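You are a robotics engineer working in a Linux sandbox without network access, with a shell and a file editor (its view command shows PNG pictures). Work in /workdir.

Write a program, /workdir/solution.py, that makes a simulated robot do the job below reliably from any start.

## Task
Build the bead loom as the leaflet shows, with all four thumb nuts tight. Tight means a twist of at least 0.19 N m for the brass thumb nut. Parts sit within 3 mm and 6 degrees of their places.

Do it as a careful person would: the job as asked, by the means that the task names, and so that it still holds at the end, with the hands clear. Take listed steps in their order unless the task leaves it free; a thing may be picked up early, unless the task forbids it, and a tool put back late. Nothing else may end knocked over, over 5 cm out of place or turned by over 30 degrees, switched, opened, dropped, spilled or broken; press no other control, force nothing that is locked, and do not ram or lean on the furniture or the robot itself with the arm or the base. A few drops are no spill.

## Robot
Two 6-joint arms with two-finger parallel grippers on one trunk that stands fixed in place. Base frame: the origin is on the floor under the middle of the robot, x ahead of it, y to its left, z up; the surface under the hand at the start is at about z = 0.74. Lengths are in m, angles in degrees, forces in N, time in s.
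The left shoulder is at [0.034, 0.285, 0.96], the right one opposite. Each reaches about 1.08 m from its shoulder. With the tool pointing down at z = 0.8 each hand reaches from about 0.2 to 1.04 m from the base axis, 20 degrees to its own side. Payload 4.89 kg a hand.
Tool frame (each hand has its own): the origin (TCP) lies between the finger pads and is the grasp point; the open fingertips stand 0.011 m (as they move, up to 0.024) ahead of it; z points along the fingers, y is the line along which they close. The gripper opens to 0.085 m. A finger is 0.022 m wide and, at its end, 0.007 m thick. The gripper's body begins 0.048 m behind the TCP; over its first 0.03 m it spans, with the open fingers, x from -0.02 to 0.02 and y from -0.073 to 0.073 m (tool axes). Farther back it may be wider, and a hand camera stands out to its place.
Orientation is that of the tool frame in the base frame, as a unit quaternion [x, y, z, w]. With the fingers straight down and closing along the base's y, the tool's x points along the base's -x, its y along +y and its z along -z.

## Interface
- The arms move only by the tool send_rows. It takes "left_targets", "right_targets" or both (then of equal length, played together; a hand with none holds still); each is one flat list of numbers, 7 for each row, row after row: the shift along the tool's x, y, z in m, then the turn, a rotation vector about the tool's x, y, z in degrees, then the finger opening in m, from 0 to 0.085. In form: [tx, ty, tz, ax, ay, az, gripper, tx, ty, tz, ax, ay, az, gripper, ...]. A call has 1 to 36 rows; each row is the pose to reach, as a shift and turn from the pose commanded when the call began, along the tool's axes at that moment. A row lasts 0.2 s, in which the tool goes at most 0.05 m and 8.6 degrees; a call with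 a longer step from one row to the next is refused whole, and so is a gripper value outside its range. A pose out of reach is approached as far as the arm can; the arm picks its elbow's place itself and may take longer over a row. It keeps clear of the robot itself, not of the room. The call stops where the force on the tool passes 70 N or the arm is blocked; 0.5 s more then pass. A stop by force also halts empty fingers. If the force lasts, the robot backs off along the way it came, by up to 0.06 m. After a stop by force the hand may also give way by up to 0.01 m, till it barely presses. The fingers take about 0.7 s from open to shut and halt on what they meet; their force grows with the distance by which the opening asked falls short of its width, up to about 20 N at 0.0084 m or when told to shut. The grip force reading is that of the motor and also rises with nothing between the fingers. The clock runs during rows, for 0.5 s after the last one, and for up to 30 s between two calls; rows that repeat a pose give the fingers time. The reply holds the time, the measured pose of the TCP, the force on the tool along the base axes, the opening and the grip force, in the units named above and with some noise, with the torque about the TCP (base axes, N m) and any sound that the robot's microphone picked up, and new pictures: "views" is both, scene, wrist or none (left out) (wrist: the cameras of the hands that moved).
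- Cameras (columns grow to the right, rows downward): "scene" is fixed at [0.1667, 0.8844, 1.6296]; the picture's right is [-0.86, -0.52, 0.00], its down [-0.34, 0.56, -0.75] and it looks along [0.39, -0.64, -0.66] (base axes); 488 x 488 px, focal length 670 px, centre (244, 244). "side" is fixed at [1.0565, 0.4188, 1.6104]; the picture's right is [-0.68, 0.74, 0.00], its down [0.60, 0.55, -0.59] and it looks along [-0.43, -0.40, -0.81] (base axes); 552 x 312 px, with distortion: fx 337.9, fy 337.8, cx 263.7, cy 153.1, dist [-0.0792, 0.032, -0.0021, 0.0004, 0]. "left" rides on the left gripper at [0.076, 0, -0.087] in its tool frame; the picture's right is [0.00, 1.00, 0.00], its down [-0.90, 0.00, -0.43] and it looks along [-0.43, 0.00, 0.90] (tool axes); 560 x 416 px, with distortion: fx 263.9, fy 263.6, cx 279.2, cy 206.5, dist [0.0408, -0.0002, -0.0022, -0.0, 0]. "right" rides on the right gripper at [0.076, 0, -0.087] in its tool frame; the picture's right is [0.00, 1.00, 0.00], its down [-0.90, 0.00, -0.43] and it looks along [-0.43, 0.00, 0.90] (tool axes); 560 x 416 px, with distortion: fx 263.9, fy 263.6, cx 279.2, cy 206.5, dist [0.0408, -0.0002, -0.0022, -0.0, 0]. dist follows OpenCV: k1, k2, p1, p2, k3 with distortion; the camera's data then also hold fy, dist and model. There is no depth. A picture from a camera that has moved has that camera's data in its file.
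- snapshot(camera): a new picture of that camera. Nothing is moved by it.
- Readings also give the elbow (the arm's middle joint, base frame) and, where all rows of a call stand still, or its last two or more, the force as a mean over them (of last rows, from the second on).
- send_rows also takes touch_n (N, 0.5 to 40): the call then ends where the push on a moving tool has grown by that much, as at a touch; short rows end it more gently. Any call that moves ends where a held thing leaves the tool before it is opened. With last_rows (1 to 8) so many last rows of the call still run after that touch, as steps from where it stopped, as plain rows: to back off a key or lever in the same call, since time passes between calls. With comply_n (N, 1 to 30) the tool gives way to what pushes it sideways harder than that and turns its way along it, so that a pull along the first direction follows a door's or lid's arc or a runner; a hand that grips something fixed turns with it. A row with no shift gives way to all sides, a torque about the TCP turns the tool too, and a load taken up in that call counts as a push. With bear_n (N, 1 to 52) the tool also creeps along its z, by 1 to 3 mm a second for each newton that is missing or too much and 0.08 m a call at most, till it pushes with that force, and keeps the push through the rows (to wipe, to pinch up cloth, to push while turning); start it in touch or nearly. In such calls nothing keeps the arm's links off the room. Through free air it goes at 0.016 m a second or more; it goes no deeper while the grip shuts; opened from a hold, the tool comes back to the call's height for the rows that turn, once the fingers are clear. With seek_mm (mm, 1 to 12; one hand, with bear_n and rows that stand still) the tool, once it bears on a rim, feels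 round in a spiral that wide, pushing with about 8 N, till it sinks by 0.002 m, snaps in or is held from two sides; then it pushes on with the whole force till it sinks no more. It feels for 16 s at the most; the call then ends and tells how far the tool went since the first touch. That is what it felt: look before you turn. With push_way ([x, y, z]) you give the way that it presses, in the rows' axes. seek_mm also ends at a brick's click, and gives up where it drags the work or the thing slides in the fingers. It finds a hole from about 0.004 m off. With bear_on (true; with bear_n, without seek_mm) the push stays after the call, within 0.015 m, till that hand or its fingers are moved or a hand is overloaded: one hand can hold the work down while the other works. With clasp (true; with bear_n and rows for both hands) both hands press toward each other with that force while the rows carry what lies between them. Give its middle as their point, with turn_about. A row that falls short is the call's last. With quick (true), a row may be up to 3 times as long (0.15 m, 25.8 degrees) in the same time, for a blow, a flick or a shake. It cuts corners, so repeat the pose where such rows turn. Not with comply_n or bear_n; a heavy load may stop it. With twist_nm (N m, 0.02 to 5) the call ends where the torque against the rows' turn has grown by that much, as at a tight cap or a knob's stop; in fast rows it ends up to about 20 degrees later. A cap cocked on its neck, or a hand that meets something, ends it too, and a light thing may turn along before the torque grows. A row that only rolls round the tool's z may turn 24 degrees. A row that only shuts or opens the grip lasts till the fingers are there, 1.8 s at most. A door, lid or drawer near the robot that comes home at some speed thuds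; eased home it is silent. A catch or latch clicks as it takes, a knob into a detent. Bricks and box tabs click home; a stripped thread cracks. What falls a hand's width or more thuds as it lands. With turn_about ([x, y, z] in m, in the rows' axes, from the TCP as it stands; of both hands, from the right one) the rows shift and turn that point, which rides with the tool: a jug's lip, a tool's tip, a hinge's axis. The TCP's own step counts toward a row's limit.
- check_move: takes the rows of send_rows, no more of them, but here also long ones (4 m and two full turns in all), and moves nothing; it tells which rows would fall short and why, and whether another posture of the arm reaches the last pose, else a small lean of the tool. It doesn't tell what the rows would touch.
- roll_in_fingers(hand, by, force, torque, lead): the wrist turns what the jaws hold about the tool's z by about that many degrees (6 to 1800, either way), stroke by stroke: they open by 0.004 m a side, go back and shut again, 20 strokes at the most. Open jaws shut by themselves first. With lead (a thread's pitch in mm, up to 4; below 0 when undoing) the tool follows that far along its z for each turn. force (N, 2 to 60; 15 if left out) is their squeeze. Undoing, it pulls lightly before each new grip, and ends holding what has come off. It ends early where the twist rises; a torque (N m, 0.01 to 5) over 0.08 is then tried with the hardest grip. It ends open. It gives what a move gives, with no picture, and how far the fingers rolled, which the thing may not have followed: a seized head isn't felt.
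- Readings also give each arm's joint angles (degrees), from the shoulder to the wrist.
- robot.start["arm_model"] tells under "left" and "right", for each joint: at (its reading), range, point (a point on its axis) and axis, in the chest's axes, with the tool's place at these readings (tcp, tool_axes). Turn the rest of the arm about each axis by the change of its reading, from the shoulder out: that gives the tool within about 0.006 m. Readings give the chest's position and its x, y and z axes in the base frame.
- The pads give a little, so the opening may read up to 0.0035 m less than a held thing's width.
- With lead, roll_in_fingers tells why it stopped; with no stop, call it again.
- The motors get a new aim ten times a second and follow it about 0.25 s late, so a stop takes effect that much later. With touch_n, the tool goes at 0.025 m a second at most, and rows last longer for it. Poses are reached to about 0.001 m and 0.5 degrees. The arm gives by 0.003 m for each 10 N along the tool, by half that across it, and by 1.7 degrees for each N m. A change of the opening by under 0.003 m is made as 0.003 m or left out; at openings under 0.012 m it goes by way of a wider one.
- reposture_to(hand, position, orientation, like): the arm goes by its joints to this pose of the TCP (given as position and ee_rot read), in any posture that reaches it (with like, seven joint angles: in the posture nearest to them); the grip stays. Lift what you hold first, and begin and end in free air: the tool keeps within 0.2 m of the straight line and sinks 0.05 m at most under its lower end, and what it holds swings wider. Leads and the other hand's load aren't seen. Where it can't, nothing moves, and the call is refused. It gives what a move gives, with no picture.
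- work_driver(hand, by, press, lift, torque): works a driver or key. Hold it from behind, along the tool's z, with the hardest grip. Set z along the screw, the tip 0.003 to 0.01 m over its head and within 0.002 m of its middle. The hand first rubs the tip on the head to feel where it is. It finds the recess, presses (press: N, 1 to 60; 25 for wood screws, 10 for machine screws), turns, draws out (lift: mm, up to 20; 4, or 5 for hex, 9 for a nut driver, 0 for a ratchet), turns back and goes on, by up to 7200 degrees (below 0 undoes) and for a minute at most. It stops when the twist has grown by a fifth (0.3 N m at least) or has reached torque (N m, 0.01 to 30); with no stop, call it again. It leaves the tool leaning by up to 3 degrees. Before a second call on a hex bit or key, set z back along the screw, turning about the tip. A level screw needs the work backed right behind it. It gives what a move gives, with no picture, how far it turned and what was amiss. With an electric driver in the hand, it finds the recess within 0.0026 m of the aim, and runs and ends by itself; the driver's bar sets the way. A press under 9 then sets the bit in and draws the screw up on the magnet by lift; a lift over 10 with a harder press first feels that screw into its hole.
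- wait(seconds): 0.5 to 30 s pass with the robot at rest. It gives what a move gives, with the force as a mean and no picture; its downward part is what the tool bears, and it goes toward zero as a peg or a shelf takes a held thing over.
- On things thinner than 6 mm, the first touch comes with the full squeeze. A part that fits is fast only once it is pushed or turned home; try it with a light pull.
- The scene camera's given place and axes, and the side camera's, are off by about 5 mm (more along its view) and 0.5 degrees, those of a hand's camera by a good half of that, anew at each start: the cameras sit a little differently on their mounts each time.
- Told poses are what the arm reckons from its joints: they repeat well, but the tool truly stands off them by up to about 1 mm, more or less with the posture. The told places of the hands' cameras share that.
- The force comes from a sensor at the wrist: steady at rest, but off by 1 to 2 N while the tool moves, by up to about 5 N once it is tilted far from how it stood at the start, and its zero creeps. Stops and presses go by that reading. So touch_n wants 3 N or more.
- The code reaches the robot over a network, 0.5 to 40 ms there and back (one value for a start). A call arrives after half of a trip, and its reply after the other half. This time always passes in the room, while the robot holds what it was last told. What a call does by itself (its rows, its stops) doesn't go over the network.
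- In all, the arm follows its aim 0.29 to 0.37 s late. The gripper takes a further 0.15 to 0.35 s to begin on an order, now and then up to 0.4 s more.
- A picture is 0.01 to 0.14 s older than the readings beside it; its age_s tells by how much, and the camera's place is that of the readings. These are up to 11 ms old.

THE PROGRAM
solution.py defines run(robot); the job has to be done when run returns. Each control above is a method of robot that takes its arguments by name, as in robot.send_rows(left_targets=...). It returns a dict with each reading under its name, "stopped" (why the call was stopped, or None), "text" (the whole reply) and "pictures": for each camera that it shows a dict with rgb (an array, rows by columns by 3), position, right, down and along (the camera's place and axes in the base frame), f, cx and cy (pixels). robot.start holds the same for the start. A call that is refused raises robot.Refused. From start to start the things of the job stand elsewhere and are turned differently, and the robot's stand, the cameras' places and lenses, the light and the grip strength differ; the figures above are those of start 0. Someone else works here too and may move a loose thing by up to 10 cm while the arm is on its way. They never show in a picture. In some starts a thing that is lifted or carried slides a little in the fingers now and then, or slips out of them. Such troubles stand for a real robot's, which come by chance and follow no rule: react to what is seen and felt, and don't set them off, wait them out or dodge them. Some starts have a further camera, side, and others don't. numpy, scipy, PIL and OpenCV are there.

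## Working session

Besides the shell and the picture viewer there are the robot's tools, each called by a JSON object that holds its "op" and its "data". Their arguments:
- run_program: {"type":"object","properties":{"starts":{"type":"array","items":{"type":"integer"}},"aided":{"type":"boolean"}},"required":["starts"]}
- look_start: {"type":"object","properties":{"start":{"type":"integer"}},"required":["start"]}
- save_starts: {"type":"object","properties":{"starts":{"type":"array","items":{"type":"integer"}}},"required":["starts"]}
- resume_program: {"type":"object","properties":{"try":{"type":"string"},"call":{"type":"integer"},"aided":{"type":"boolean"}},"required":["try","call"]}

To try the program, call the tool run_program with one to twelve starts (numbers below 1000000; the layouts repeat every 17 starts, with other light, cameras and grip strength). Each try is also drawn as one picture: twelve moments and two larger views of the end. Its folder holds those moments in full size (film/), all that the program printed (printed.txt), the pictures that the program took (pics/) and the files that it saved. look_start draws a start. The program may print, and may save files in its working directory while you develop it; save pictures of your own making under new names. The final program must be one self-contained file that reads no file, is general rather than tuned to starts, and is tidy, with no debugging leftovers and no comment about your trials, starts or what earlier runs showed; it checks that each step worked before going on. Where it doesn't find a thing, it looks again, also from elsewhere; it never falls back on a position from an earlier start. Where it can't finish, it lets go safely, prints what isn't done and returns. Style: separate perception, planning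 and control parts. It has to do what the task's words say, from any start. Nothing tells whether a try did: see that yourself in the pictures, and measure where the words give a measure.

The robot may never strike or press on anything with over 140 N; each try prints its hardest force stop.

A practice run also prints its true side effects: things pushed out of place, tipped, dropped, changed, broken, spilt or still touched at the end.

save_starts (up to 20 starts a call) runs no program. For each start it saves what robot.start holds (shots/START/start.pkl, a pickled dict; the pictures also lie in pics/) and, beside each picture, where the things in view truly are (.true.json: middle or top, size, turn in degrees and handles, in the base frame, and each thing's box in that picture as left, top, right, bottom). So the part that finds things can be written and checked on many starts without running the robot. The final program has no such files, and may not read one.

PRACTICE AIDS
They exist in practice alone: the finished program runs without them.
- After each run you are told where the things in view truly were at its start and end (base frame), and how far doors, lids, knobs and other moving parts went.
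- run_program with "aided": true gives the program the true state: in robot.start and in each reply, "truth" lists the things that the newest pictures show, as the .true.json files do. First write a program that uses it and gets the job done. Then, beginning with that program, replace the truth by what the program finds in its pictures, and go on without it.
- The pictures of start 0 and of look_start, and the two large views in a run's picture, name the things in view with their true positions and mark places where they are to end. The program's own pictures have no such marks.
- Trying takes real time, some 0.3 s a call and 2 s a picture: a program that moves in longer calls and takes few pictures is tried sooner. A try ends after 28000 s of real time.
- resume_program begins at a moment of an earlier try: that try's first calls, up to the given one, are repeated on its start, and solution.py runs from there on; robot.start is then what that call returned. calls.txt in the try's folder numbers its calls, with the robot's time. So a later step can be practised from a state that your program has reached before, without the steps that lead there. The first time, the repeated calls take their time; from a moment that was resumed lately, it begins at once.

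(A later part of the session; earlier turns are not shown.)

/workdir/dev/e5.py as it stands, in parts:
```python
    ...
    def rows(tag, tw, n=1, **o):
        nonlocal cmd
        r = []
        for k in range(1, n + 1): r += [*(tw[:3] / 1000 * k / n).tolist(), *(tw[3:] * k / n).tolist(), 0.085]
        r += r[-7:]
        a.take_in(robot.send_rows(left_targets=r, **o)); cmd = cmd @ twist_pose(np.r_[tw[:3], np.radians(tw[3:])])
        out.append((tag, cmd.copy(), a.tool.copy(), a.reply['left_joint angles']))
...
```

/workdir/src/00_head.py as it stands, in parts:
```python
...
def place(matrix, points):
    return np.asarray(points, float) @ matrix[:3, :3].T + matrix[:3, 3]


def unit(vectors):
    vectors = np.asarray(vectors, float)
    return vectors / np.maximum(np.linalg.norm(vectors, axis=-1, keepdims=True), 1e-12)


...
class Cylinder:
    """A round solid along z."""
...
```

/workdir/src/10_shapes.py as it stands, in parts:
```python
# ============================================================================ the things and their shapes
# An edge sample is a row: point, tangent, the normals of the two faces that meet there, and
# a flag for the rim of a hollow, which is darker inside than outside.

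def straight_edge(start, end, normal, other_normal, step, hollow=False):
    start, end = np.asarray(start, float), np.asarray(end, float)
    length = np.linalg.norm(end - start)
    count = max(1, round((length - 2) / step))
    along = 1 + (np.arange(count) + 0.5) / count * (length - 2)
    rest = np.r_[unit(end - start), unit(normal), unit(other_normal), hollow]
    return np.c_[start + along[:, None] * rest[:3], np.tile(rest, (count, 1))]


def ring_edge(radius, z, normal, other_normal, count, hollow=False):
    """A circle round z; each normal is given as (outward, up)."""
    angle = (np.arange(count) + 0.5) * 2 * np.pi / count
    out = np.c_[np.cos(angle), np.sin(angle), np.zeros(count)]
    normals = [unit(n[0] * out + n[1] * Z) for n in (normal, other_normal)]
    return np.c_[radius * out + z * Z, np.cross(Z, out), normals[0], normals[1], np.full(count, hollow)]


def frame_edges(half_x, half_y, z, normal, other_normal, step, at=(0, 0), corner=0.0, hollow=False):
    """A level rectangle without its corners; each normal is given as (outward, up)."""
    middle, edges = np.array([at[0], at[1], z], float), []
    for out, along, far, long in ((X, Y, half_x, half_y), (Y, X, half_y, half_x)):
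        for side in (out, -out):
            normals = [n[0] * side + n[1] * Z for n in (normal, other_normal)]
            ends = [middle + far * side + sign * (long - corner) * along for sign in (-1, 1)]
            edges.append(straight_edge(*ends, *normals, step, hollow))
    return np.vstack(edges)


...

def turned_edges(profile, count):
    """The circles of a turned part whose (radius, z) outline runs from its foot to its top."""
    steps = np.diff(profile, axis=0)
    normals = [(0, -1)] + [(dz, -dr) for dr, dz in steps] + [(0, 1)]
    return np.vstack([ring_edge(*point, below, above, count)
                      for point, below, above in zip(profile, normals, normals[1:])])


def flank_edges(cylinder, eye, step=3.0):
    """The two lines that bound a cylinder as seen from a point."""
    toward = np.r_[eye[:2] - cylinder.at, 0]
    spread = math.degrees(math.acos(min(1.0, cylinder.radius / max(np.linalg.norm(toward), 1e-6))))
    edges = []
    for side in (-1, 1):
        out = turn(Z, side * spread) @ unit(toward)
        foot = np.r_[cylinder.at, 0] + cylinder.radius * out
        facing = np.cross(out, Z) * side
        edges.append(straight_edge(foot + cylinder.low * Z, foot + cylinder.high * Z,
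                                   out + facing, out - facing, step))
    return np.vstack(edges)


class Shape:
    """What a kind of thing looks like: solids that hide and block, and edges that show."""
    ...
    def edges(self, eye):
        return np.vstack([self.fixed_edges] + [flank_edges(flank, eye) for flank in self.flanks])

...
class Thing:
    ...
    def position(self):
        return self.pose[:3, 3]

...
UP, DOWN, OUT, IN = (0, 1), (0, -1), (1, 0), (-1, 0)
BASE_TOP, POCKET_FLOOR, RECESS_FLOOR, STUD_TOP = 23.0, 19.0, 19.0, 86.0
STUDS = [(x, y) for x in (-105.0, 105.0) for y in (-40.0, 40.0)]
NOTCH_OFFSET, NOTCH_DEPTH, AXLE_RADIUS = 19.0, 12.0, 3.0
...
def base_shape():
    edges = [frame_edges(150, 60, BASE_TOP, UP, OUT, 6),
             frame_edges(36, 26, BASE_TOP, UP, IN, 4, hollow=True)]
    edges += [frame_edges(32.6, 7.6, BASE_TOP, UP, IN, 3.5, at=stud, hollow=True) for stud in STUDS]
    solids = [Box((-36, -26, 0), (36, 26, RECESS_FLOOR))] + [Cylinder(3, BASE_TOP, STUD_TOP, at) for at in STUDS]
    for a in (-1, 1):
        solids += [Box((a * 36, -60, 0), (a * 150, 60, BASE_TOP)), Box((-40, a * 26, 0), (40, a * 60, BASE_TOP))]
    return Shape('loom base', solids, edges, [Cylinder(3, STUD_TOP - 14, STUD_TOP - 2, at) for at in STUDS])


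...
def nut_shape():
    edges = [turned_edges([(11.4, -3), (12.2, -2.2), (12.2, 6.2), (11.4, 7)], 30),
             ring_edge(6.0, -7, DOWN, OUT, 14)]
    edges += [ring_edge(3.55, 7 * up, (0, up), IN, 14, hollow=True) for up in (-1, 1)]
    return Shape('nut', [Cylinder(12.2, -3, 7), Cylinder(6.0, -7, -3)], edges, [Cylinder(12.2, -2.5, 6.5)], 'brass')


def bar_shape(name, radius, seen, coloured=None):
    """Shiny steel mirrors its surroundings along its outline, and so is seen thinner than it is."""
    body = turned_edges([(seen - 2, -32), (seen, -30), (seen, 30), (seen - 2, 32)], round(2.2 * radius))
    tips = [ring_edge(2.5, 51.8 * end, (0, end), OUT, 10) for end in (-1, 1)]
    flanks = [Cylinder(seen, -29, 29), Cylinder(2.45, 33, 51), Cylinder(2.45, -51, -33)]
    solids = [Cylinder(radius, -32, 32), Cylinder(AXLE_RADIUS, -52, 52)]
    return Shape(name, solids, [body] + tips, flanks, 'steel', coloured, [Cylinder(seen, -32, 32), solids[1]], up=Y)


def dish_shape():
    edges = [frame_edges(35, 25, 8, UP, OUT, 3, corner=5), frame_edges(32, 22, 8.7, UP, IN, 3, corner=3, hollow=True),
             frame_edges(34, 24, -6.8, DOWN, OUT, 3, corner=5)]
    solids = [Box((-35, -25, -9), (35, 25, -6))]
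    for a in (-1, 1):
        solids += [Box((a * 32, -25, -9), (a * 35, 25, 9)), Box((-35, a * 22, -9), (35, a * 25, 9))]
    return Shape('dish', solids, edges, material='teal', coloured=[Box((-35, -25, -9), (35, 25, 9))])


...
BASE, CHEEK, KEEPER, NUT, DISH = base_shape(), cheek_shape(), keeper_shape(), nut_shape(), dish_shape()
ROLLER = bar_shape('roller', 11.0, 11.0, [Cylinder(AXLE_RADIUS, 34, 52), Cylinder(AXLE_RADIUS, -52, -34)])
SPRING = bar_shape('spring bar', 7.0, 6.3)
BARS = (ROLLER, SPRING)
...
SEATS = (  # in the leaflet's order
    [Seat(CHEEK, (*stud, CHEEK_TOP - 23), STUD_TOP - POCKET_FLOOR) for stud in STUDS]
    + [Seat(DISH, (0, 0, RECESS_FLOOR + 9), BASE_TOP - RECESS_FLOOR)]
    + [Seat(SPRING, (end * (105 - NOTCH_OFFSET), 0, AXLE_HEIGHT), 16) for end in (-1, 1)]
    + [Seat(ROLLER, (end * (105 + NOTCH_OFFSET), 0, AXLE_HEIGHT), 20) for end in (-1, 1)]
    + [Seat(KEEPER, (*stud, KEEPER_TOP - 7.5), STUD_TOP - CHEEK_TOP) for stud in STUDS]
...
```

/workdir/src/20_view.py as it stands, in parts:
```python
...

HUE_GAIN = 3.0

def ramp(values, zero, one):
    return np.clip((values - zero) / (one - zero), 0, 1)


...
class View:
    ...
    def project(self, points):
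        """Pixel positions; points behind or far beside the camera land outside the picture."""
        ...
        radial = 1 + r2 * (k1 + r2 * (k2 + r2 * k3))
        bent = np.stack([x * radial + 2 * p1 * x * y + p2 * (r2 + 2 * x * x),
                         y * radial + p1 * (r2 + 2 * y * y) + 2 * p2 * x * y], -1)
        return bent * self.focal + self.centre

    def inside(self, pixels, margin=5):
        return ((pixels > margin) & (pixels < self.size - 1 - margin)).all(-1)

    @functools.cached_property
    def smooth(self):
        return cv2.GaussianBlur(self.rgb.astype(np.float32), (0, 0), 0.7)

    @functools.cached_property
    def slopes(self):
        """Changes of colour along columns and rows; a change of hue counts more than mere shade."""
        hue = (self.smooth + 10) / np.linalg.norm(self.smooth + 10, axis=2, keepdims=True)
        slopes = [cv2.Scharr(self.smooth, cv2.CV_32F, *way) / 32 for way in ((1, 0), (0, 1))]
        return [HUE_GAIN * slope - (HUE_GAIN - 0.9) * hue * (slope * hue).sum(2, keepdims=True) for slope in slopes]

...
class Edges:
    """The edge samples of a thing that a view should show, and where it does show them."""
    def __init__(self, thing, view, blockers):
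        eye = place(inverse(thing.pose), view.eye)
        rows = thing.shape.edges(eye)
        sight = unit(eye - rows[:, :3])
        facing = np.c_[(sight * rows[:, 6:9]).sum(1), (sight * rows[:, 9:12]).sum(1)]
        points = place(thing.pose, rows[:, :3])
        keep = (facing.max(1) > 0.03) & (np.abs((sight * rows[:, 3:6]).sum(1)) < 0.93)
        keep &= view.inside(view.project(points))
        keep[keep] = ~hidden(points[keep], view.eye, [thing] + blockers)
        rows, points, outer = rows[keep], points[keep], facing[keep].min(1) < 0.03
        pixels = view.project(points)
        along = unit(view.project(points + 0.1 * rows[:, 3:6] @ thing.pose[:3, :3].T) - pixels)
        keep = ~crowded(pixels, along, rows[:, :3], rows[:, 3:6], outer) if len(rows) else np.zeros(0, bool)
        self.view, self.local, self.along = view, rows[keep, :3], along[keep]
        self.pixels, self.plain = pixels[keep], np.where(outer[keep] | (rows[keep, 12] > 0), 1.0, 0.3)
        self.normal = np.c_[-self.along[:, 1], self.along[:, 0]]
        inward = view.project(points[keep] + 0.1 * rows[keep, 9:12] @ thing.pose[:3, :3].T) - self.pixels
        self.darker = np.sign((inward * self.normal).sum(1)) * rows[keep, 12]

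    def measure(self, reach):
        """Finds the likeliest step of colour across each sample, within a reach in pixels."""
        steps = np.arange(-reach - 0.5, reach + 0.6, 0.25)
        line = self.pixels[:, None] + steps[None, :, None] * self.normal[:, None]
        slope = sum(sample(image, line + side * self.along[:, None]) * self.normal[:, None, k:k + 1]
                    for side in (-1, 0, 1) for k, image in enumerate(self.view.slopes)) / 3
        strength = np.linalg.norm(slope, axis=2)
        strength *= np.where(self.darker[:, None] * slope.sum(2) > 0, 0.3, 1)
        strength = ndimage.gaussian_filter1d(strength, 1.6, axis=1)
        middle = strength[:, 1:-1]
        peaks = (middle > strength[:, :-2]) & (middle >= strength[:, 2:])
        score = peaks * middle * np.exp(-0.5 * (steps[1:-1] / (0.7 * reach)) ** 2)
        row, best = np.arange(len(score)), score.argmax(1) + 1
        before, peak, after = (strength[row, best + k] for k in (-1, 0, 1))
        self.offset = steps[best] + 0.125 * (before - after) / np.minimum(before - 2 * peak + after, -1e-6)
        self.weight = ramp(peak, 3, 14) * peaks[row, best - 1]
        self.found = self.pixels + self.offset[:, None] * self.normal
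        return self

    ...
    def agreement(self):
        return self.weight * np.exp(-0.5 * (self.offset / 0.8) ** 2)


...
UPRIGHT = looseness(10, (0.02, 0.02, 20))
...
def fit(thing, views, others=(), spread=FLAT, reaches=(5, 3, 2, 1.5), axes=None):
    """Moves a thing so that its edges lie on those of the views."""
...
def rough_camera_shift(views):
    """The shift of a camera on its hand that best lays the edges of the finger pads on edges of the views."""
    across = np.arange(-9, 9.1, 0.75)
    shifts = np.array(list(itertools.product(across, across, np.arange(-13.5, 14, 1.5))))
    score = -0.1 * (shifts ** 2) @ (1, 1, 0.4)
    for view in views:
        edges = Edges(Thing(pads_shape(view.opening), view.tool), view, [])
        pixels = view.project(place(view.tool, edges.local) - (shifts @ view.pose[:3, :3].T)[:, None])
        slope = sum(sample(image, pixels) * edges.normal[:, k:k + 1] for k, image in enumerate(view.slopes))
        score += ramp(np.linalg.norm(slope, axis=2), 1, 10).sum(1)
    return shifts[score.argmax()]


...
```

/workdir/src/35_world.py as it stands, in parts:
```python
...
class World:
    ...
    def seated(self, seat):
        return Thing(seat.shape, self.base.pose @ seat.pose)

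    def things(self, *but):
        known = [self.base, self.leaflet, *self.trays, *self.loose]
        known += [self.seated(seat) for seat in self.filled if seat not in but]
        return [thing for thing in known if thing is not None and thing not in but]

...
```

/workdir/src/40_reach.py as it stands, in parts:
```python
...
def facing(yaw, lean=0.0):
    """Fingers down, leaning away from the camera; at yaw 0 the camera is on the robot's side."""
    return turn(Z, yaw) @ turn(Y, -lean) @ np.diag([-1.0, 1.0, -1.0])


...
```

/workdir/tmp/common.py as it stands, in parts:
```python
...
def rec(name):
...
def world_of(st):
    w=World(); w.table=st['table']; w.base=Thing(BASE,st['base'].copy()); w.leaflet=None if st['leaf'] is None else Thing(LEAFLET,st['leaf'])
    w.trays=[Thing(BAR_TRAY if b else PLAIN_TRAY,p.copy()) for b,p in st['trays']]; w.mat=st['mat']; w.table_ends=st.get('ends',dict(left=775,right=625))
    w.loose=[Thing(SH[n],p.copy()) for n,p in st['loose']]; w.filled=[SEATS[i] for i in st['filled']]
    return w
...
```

View /workdir/tmp/m.png

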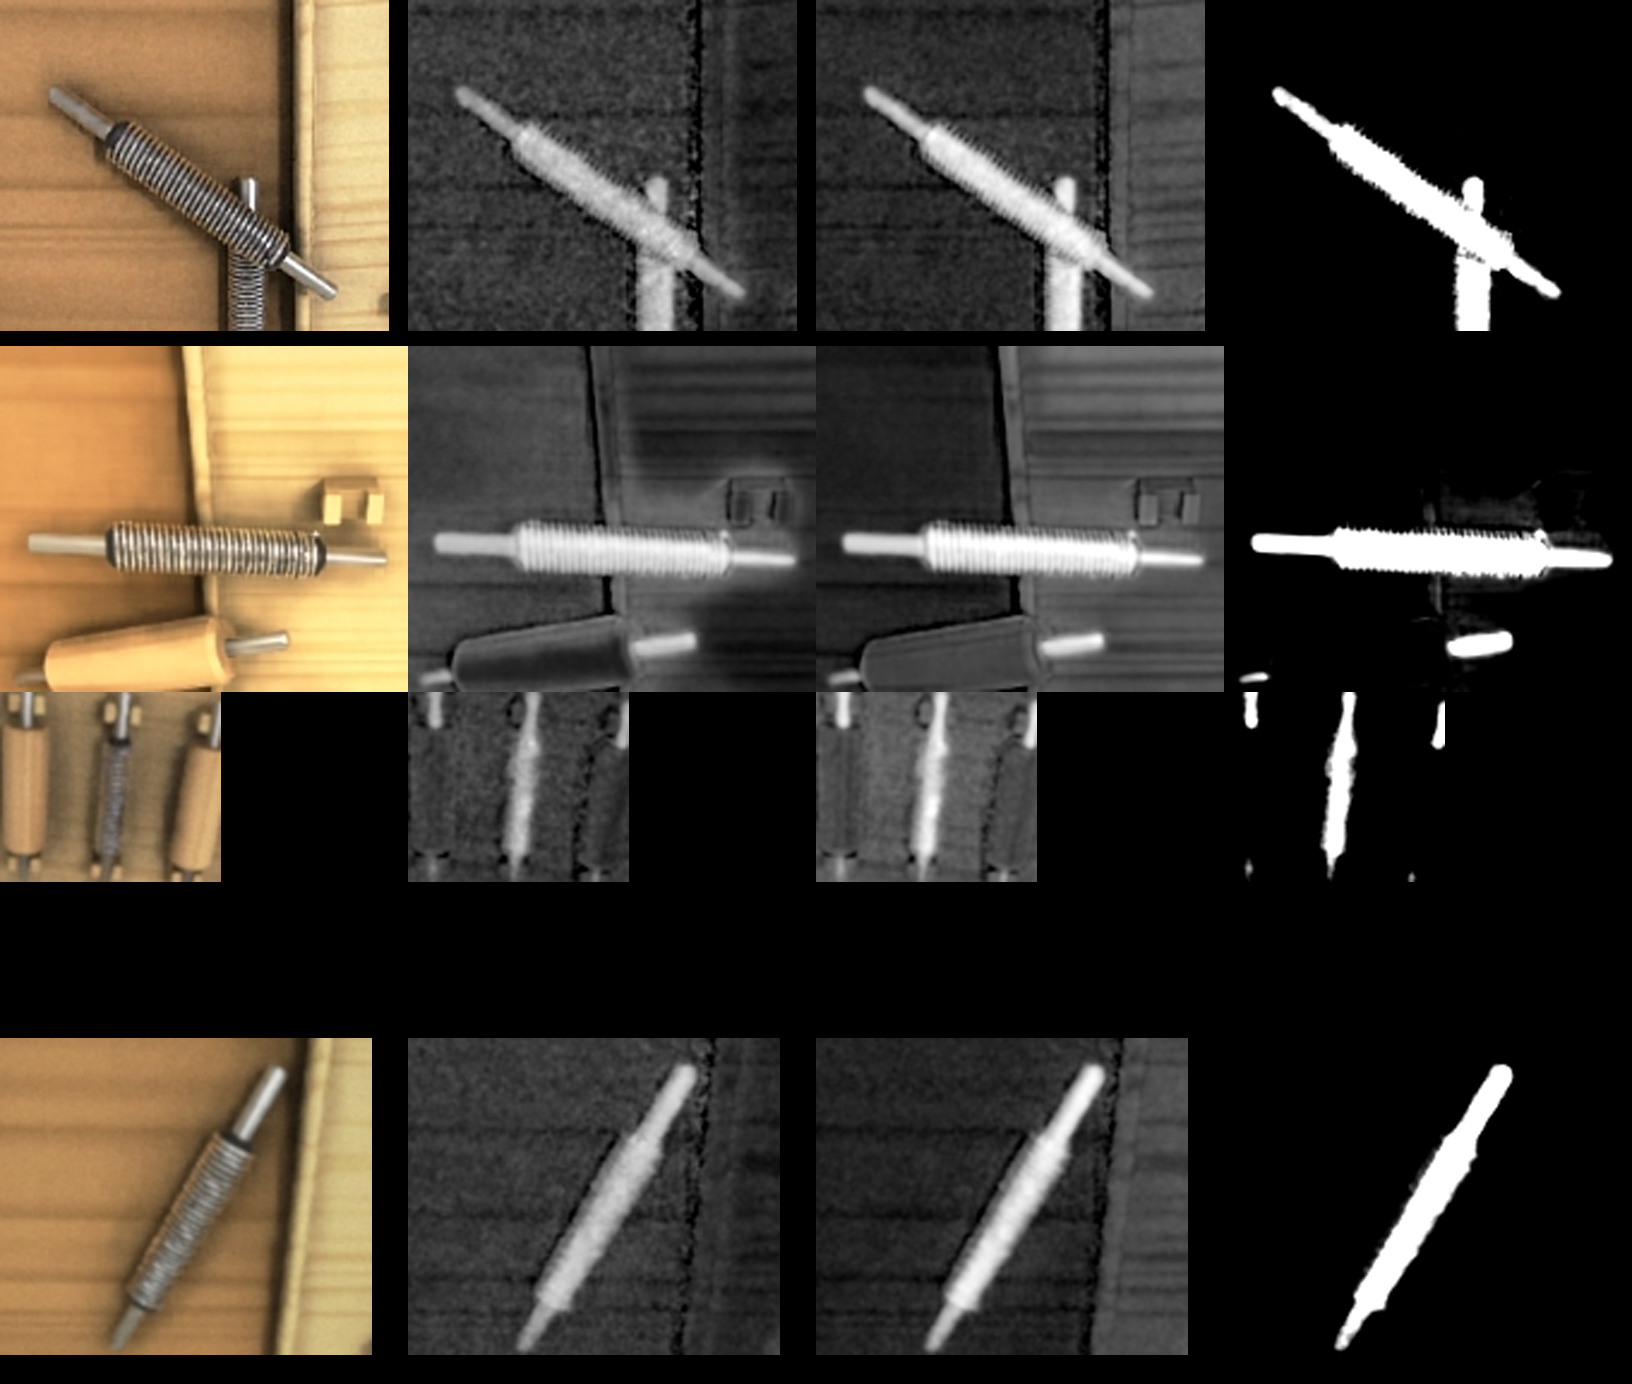

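```bash
cd /workdir; cp -r src old/src_016b; python3 - <<'EOF'
p='src/10_shapes.py'; s=open(p).read()
s=s.replace("""# An edge sample is a row: point, tangent, the normals of the two faces that meet there, and
# a flag for the rim of a hollow, which is darker inside than outside.

def straight_edge(start, end, normal, other_normal, step, hollow=False):""","""# An edge sample is a row: point, tangent, the normals of the two faces that meet there, and its kind.
# A hollow is darker inside than outside; bare steel is bluer than what lies behind it.

PLAIN, HOLLOW, STEEL = range(3)


def straight_edge(start, end, normal, other_normal, step, kind=PLAIN):""")
s=s.replace("unit(other_normal), hollow]","unit(other_normal), kind]")
s=s.replace("count, hollow=False):","count, kind=PLAIN):").replace("np.full(count, hollow)]","np.full(count, kind)]")
s=s.replace("corner=0.0, hollow=False):","corner=0.0, kind=PLAIN):").replace("*normals, step, hollow))","*normals, step, kind))")
s=s.replace("hollow=True","kind=HOLLOW")
s=s.replace("def turned_edges(profile, count):","def turned_edges(profile, count, kind=PLAIN):").replace("ring_edge(*point, below, above, count)","ring_edge(*point, below, above, count, kind)")
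s=s.replace("def flank_edges(cylinder, eye, step=3.0):","def flank_edges(cylinder, kind, eye, step=3.0):").replace("out + facing, out - facing, step))","out + facing, out - facing, step, kind))")
s=s.replace("[flank_edges(flank, eye) for flank in self.flanks]","[flank_edges(*flank, eye) for flank in self.flanks]")
s=s.replace("[Cylinder(3, STUD_TOP - 14, STUD_TOP - 2, at) for at in STUDS])","[(Cylinder(3, STUD_TOP - 14, STUD_TOP - 2, at), PLAIN) for at in STUDS])")
s=s.replace("""    return Shape('nut', [Cylinder(12.2, -3, 7), Cylinder(6.0, -7, -3)], edges, [Cylinder(12.2, -2.5, 6.5)], 'brass')""","""    solids = [Cylinder(12.2, -3, 7), Cylinder(6.0, -7, -3)]
    return Shape('nut', solids, edges, [(Cylinder(12.2, -2.5, 6.5), PLAIN)], 'brass')""")
old=s[s.index("def bar_shape("):s.index("def dish_shape(")]
s=s.replace(old,'''def bar_shape(name, radius, seen, kind, coloured=None, axle=2.6, tip=51.8, shoulder=2):
    """Shiny steel mirrors its surroundings along its outline, and so is seen thinner than it is."""
    body = turned_edges([(seen - shoulder, -32), (seen, -32 + shoulder), (seen, 32 - shoulder), (seen - shoulder, 32)], round(2.2 * radius), kind)
    tips = [ring_edge(axle, tip * end, (0, end), OUT, 10, STEEL) for end in (-1, 1)]
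    flanks = [(Cylinder(seen, -29, 29), kind), (Cylinder(axle, 33, 51), STEEL), (Cylinder(axle, -51, -33), STEEL)]
    solids = [Cylinder(radius, -32, 32), Cylinder(AXLE_RADIUS, -52, 52)]
    return Shape(name, solids, [body] + tips, flanks, 'steel', coloured, [Cylinder(seen, -32, 32), solids[1]], up=Y)


''')
s=s.replace("bar_shape('roller', 11.0, 11.0, [","bar_shape('roller', 11.0, 11.0, PLAIN, [").replace("bar_shape('spring bar', 7.0, 6.3)","bar_shape('spring bar', 7.0, 6.0, STEEL)")
open(p,'w').write(s)
p='src/20_view.py'; s=open(p).read()
s=s.replace("HUE_GAIN = 3.0","HUE_GAIN, STEEL_GAIN = 3.0, 300.0")
old=s[s.index('        """Changes of colour along columns and rows;'):s.index("    @functools.cached_property\n    def clear")]
s=s.replace(old,'''        """Changes along columns and rows: of colour, where hue counts more than mere shade, and last of blueness."""
        hue = (self.smooth + 10) / np.linalg.norm(self.smooth + 10, axis=2, keepdims=True)
        blueness = np.log(self.smooth + 8) @ np.float32((0.4, -1.4, 1.0))
        slopes = []
        for way in ((1, 0), (0, 1)):
            colour, blue = (cv2.Scharr(image, cv2.CV_32F, *way) / 32 for image in (self.smooth, blueness))
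            shade = hue * (colour * hue).sum(2, keepdims=True)
            slopes.append(np.dstack([HUE_GAIN * (colour - shade) + 0.9 * shade, STEEL_GAIN * blue]))
        return slopes

''')
s=s.replace("""        keep &= view.inside(view.project(points))
""","""        keep &= view.inside(view.project(points)) & ((rows[:, 12] != STEEL) | (facing.min(1) < 0.03))
""")
old=s[s.index("        self.view, self.local, self.along = view"):s.index("    def measure(self, reach):")]
s=s.replace(old,'''        rows, self.view, self.along, self.pixels = rows[keep], view, along[keep], pixels[keep]
        self.local, self.kind = rows[:, :3], rows[:, 12:]
        self.plain = np.where(outer[keep] | (rows[:, 12] == HOLLOW), 1.0, 0.3)
        self.normal = np.c_[-self.along[:, 1], self.along[:, 0]]
        away = rows[:, 9:12] + (self.kind == STEEL) * rows[:, 6:9]
        away = view.project(place(thing.pose, self.local + 0.1 * away)) - self.pixels
        self.falling = -np.sign((away * self.normal).sum(1, keepdims=True))

''')
s=s.replace("""        strength = np.linalg.norm(slope, axis=2)
        strength *= np.where(self.darker[:, None] * slope.sum(2) > 0, 0.3, 1)
""","""        strength = np.linalg.norm(slope[..., :3], axis=2)
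        strength *= np.where((self.kind == HOLLOW) & (self.falling * slope[..., :3].sum(2) < 0), 0.3, 1)
        strength = np.where(self.kind == STEEL, self.falling * slope[..., 3], strength)
""")
s=s.replace("        score += ramp(np.linalg.norm(slope, axis=2), 1, 10).sum(1)","        score += ramp(np.linalg.norm(slope[..., :3], axis=2), 1, 10).sum(1)")
s=s.replace("peaks = (middle > strength[:, :-2]) & (middle >= strength[:, 2:])","peaks = (middle > np.maximum(strength[:, :-2], 0)) & (middle >= strength[:, 2:])")
open(p,'w').write(s)
EOF
cat > tmp/k2.py <<'EOF'
exec(open('/workdir/tmp/common.py').read())
import os
D={'spring bar':[],'roller':[]}
for run in sorted(glob.glob('runs/01[56]_*')):
    if run[-2:] in ('27','32'): continue
    for tag,n,V,T,k in rec(run[5:]):
        if tag=='inspect' and k['radius']==120: last=V
        if tag=='hover' and k['part'][0] in D and k['ok'] and abs(k['part'][1][2,2])<.01: D[k['part'][0]].append((k['part'][1],last,world_of(k['state']),'p'))
        if tag=='seated' and 5<=k['seat']<=8 and (run[-2:],k['seat'])!=('23',6): w=world_of(k['state']); s=SEATS[k['seat']]; D[s.shape.name].append((w.seated(s).pose,V,w,'s'))
for name,S in (('spring bar',SPRING),('roller',ROLLER)):
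  for where in 'ps':
    offs={};sh=[];dz=[]
    for P,V,w,t in D[name]:
        if t!=where: continue
        p=Thing(S,P.copy()); O=[o for o in w.things() if np.linalg.norm(o.position-p.position)>3]; sh.append(fit(p,V,O,UPRIGHT,(3,2,1.5)).share); dz.append(p.position[2]-w.table)
        for v in V:
            e=Edges(p,v,[v.hand]+O).measure(3); mm=np.linalg.norm(v.eye-p.position)/264; z=np.abs(e.local[:,2]); o=-e.offset*e.falling[:,0]*mm
            for key,m in (('body',z<29.5),('ring',(z>29.5)&(z<32.5)),('axle',(z>32.5)&(z<51.5)),('tip',z>51.5)): offs.setdefault(key,[]).extend(zip(o[m&(e.plain==1)],e.weight[m&(e.plain==1)]))
    print(name,where,len(sh),np.percentile(sh,(0,10,50,90)),'z',np.percentile(dz,(10,50,90)),{k:(round(float(np.median([a for a,b in o if b>.3])),2),round(float(np.std([a for a,b in o if b>.3])),2),round(float(np.mean([b for a,b in o])),2)) for k,o in offs.items()})
EOF
python3 tmp/k2.py
```

```text
spring bar p 24 [0.34 0.41 0.47 0.65] z [ 7.31 21.97 22.62] {'body': (0.01, 0.94, 0.87), 'ring': (-0.89, 1.03, 0.49), 'axle': (0.02, 0.65, 0.95), 'tip': (-0.28, 0.55, 0.73)}
spring bar s 27 [0.37 0.41 0.46 0.52] z [56.34 57.16 57.81] {'body': (-0.36, 0.95, 0.85), 'ring': (0.16, 1.11, 0.62), 'axle': (0.23, 0.75, 0.97), 'tip': (-0.21, 0.52, 0.69)}
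roller p 23 [0.63 0.67 0.76 0.82] z [21.56 21.97 22.29] {'body': (-0.1, 0.35, 0.95), 'ring': (-0.21, 0.5, 0.94), 'axle': (-0.0, 0.62, 0.98), 'tip': (-0.26, 0.46, 0.77)}
roller s 28 [0.63 0.68 0.74 0.79] z [56.06 56.37 56.58] {'body': (-0.01, 0.31, 0.94), 'ring': (-0.37, 0.79, 0.99), 'axle': (0.34, 0.78, 0.95), 'tip': (-0.09, 0.42, 0.69)}
```

```bash
cd /workdir; sed -i 's|return self.weight \* np.exp(-0.5 \* (self.offset / 0.8) \*\* 2)|return self.weight * np.exp(-0.5 * (self.offset / np.where(self.kind[:, 0] == STEEL, 1.5, 0.8)) ** 2)|' src/20_view.py; sed -i 's/axle=2.6, tip=51.8/axle=2.7, tip=51.6/' src/10_shapes.py; export OMP_NUM_THREADS=1 OPENBLAS_NUM_THREADS=1; python3 tmp/k2.py;  time python3 tmp/r1.py '01[56]_*'
```

```text
spring bar p 24 [0.48 0.53 0.61 0.79] z [ 7.4  21.97 22.57] {'body': (0.03, 0.94, 0.86), 'ring': (-0.87, 1.04, 0.51), 'axle': (-0.05, 0.66, 0.95), 'tip': (-0.18, 0.59, 0.71)}
spring bar s 27 [0.56 0.58 0.61 0.67] z [56.43 57.28 57.81] {'body': (-0.37, 0.94, 0.85), 'ring': (0.15, 1.06, 0.62), 'axle': (0.14, 0.75, 0.97), 'tip': (-0.11, 0.59, 0.65)}
roller p 23 [0.67 0.72 0.8  0.87] z [21.57 21.93 22.27] {'body': (-0.1, 0.35, 0.95), 'ring': (-0.2, 0.5, 0.94), 'axle': (-0.1, 0.62, 0.98), 'tip': (-0.1, 0.5, 0.74)}
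roller s 28 [0.67 0.73 0.78 0.82] z [56.07 56.37 56.6 ] {'body': (-0.02, 0.31, 0.94), 'ring': (-0.37, 0.79, 0.99), 'axle': (0.24, 0.78, 0.95), 'tip': (0.02, 0.48, 0.65)}
015_start0
015_start12 #23F:spMISS,sp9>sp3 #135N:sp7>sp4
015_start13 #23F:sp5,sp13> #138N:spMISS> #141F:sp14>sp3
015_start5
016_start18
016_start19
016_start20
016_start21
016_start23 #23F:sp19,roMISS>sp12,roMISS #154N:roMISS> #166F:sp3> #169N:sp3>
016_start24
016_start25
016_start26
016_start28 #23F:sp4,sp13>
016_start31 #23F:>sp4
count, old bad, new bad, seconds [153.    14.     6.   602.83]
real	5m23.597s
user	10m6.436s
sys	0m1.383s
```

```bash
cd /workdir && wc -l src/*.py && ls dev tmp runs | head -150
```

```text
  147 src/00_head.py
  275 src/10_shapes.py
  332 src/20_view.py
  246 src/30_search.py
  125 src/35_world.py
   84 src/40_reach.py
  243 src/45_plan.py
   85 src/50_arm.py
  403 src/60_build.py
 1940 total
dev:
e1.py
e2.py
e3.py
e4.py
e5.py
e6.py
e7.py
e8.py
lib.py
log.py

runs:
002_start0
003_start0
003_start1
003_start11
004_start1
006_start16
007_start16
008_start16
009_start16
010_start16
011_start16
012_start16
013_start0
013_start10
013_start12
013_start13
013_start15
013_start2
013_start3
013_start5
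013_start7
013_start9
014_start0
014_start12
014_start13
014_start16
015_start0
015_start12
015_start13
015_start5
016_start18
016_start19
016_start20
016_start21
016_start23
016_start24
016_start25
016_start26
016_start27
016_start28
016_start31
016_start32

tmp:
a.png
a1.py
a2.py
a3.py
a4.py
a5.py
a6.py
a7.py
b.png
ba.py
c1.py
c2.py
cal.pkl
common.py
d1.py
d10.py
d11.py
d2.py
d3.py
d4.py
d5.py
d6.py
d7.py
d8.py
d9.py
dims.py
edges.py
geo.py
h1.py
k1.py
k2.py
lay.py
m.png
mont.py
mounts.pkl
nut.py
p1.py
q.py
r1.py
r2.py
r3.py
s1.py
s2.py
t1.py
t2.py
t3.py
t4.py
t5.py
t6.py
t7.py
t8.py
v.py
worlds.pkl
```

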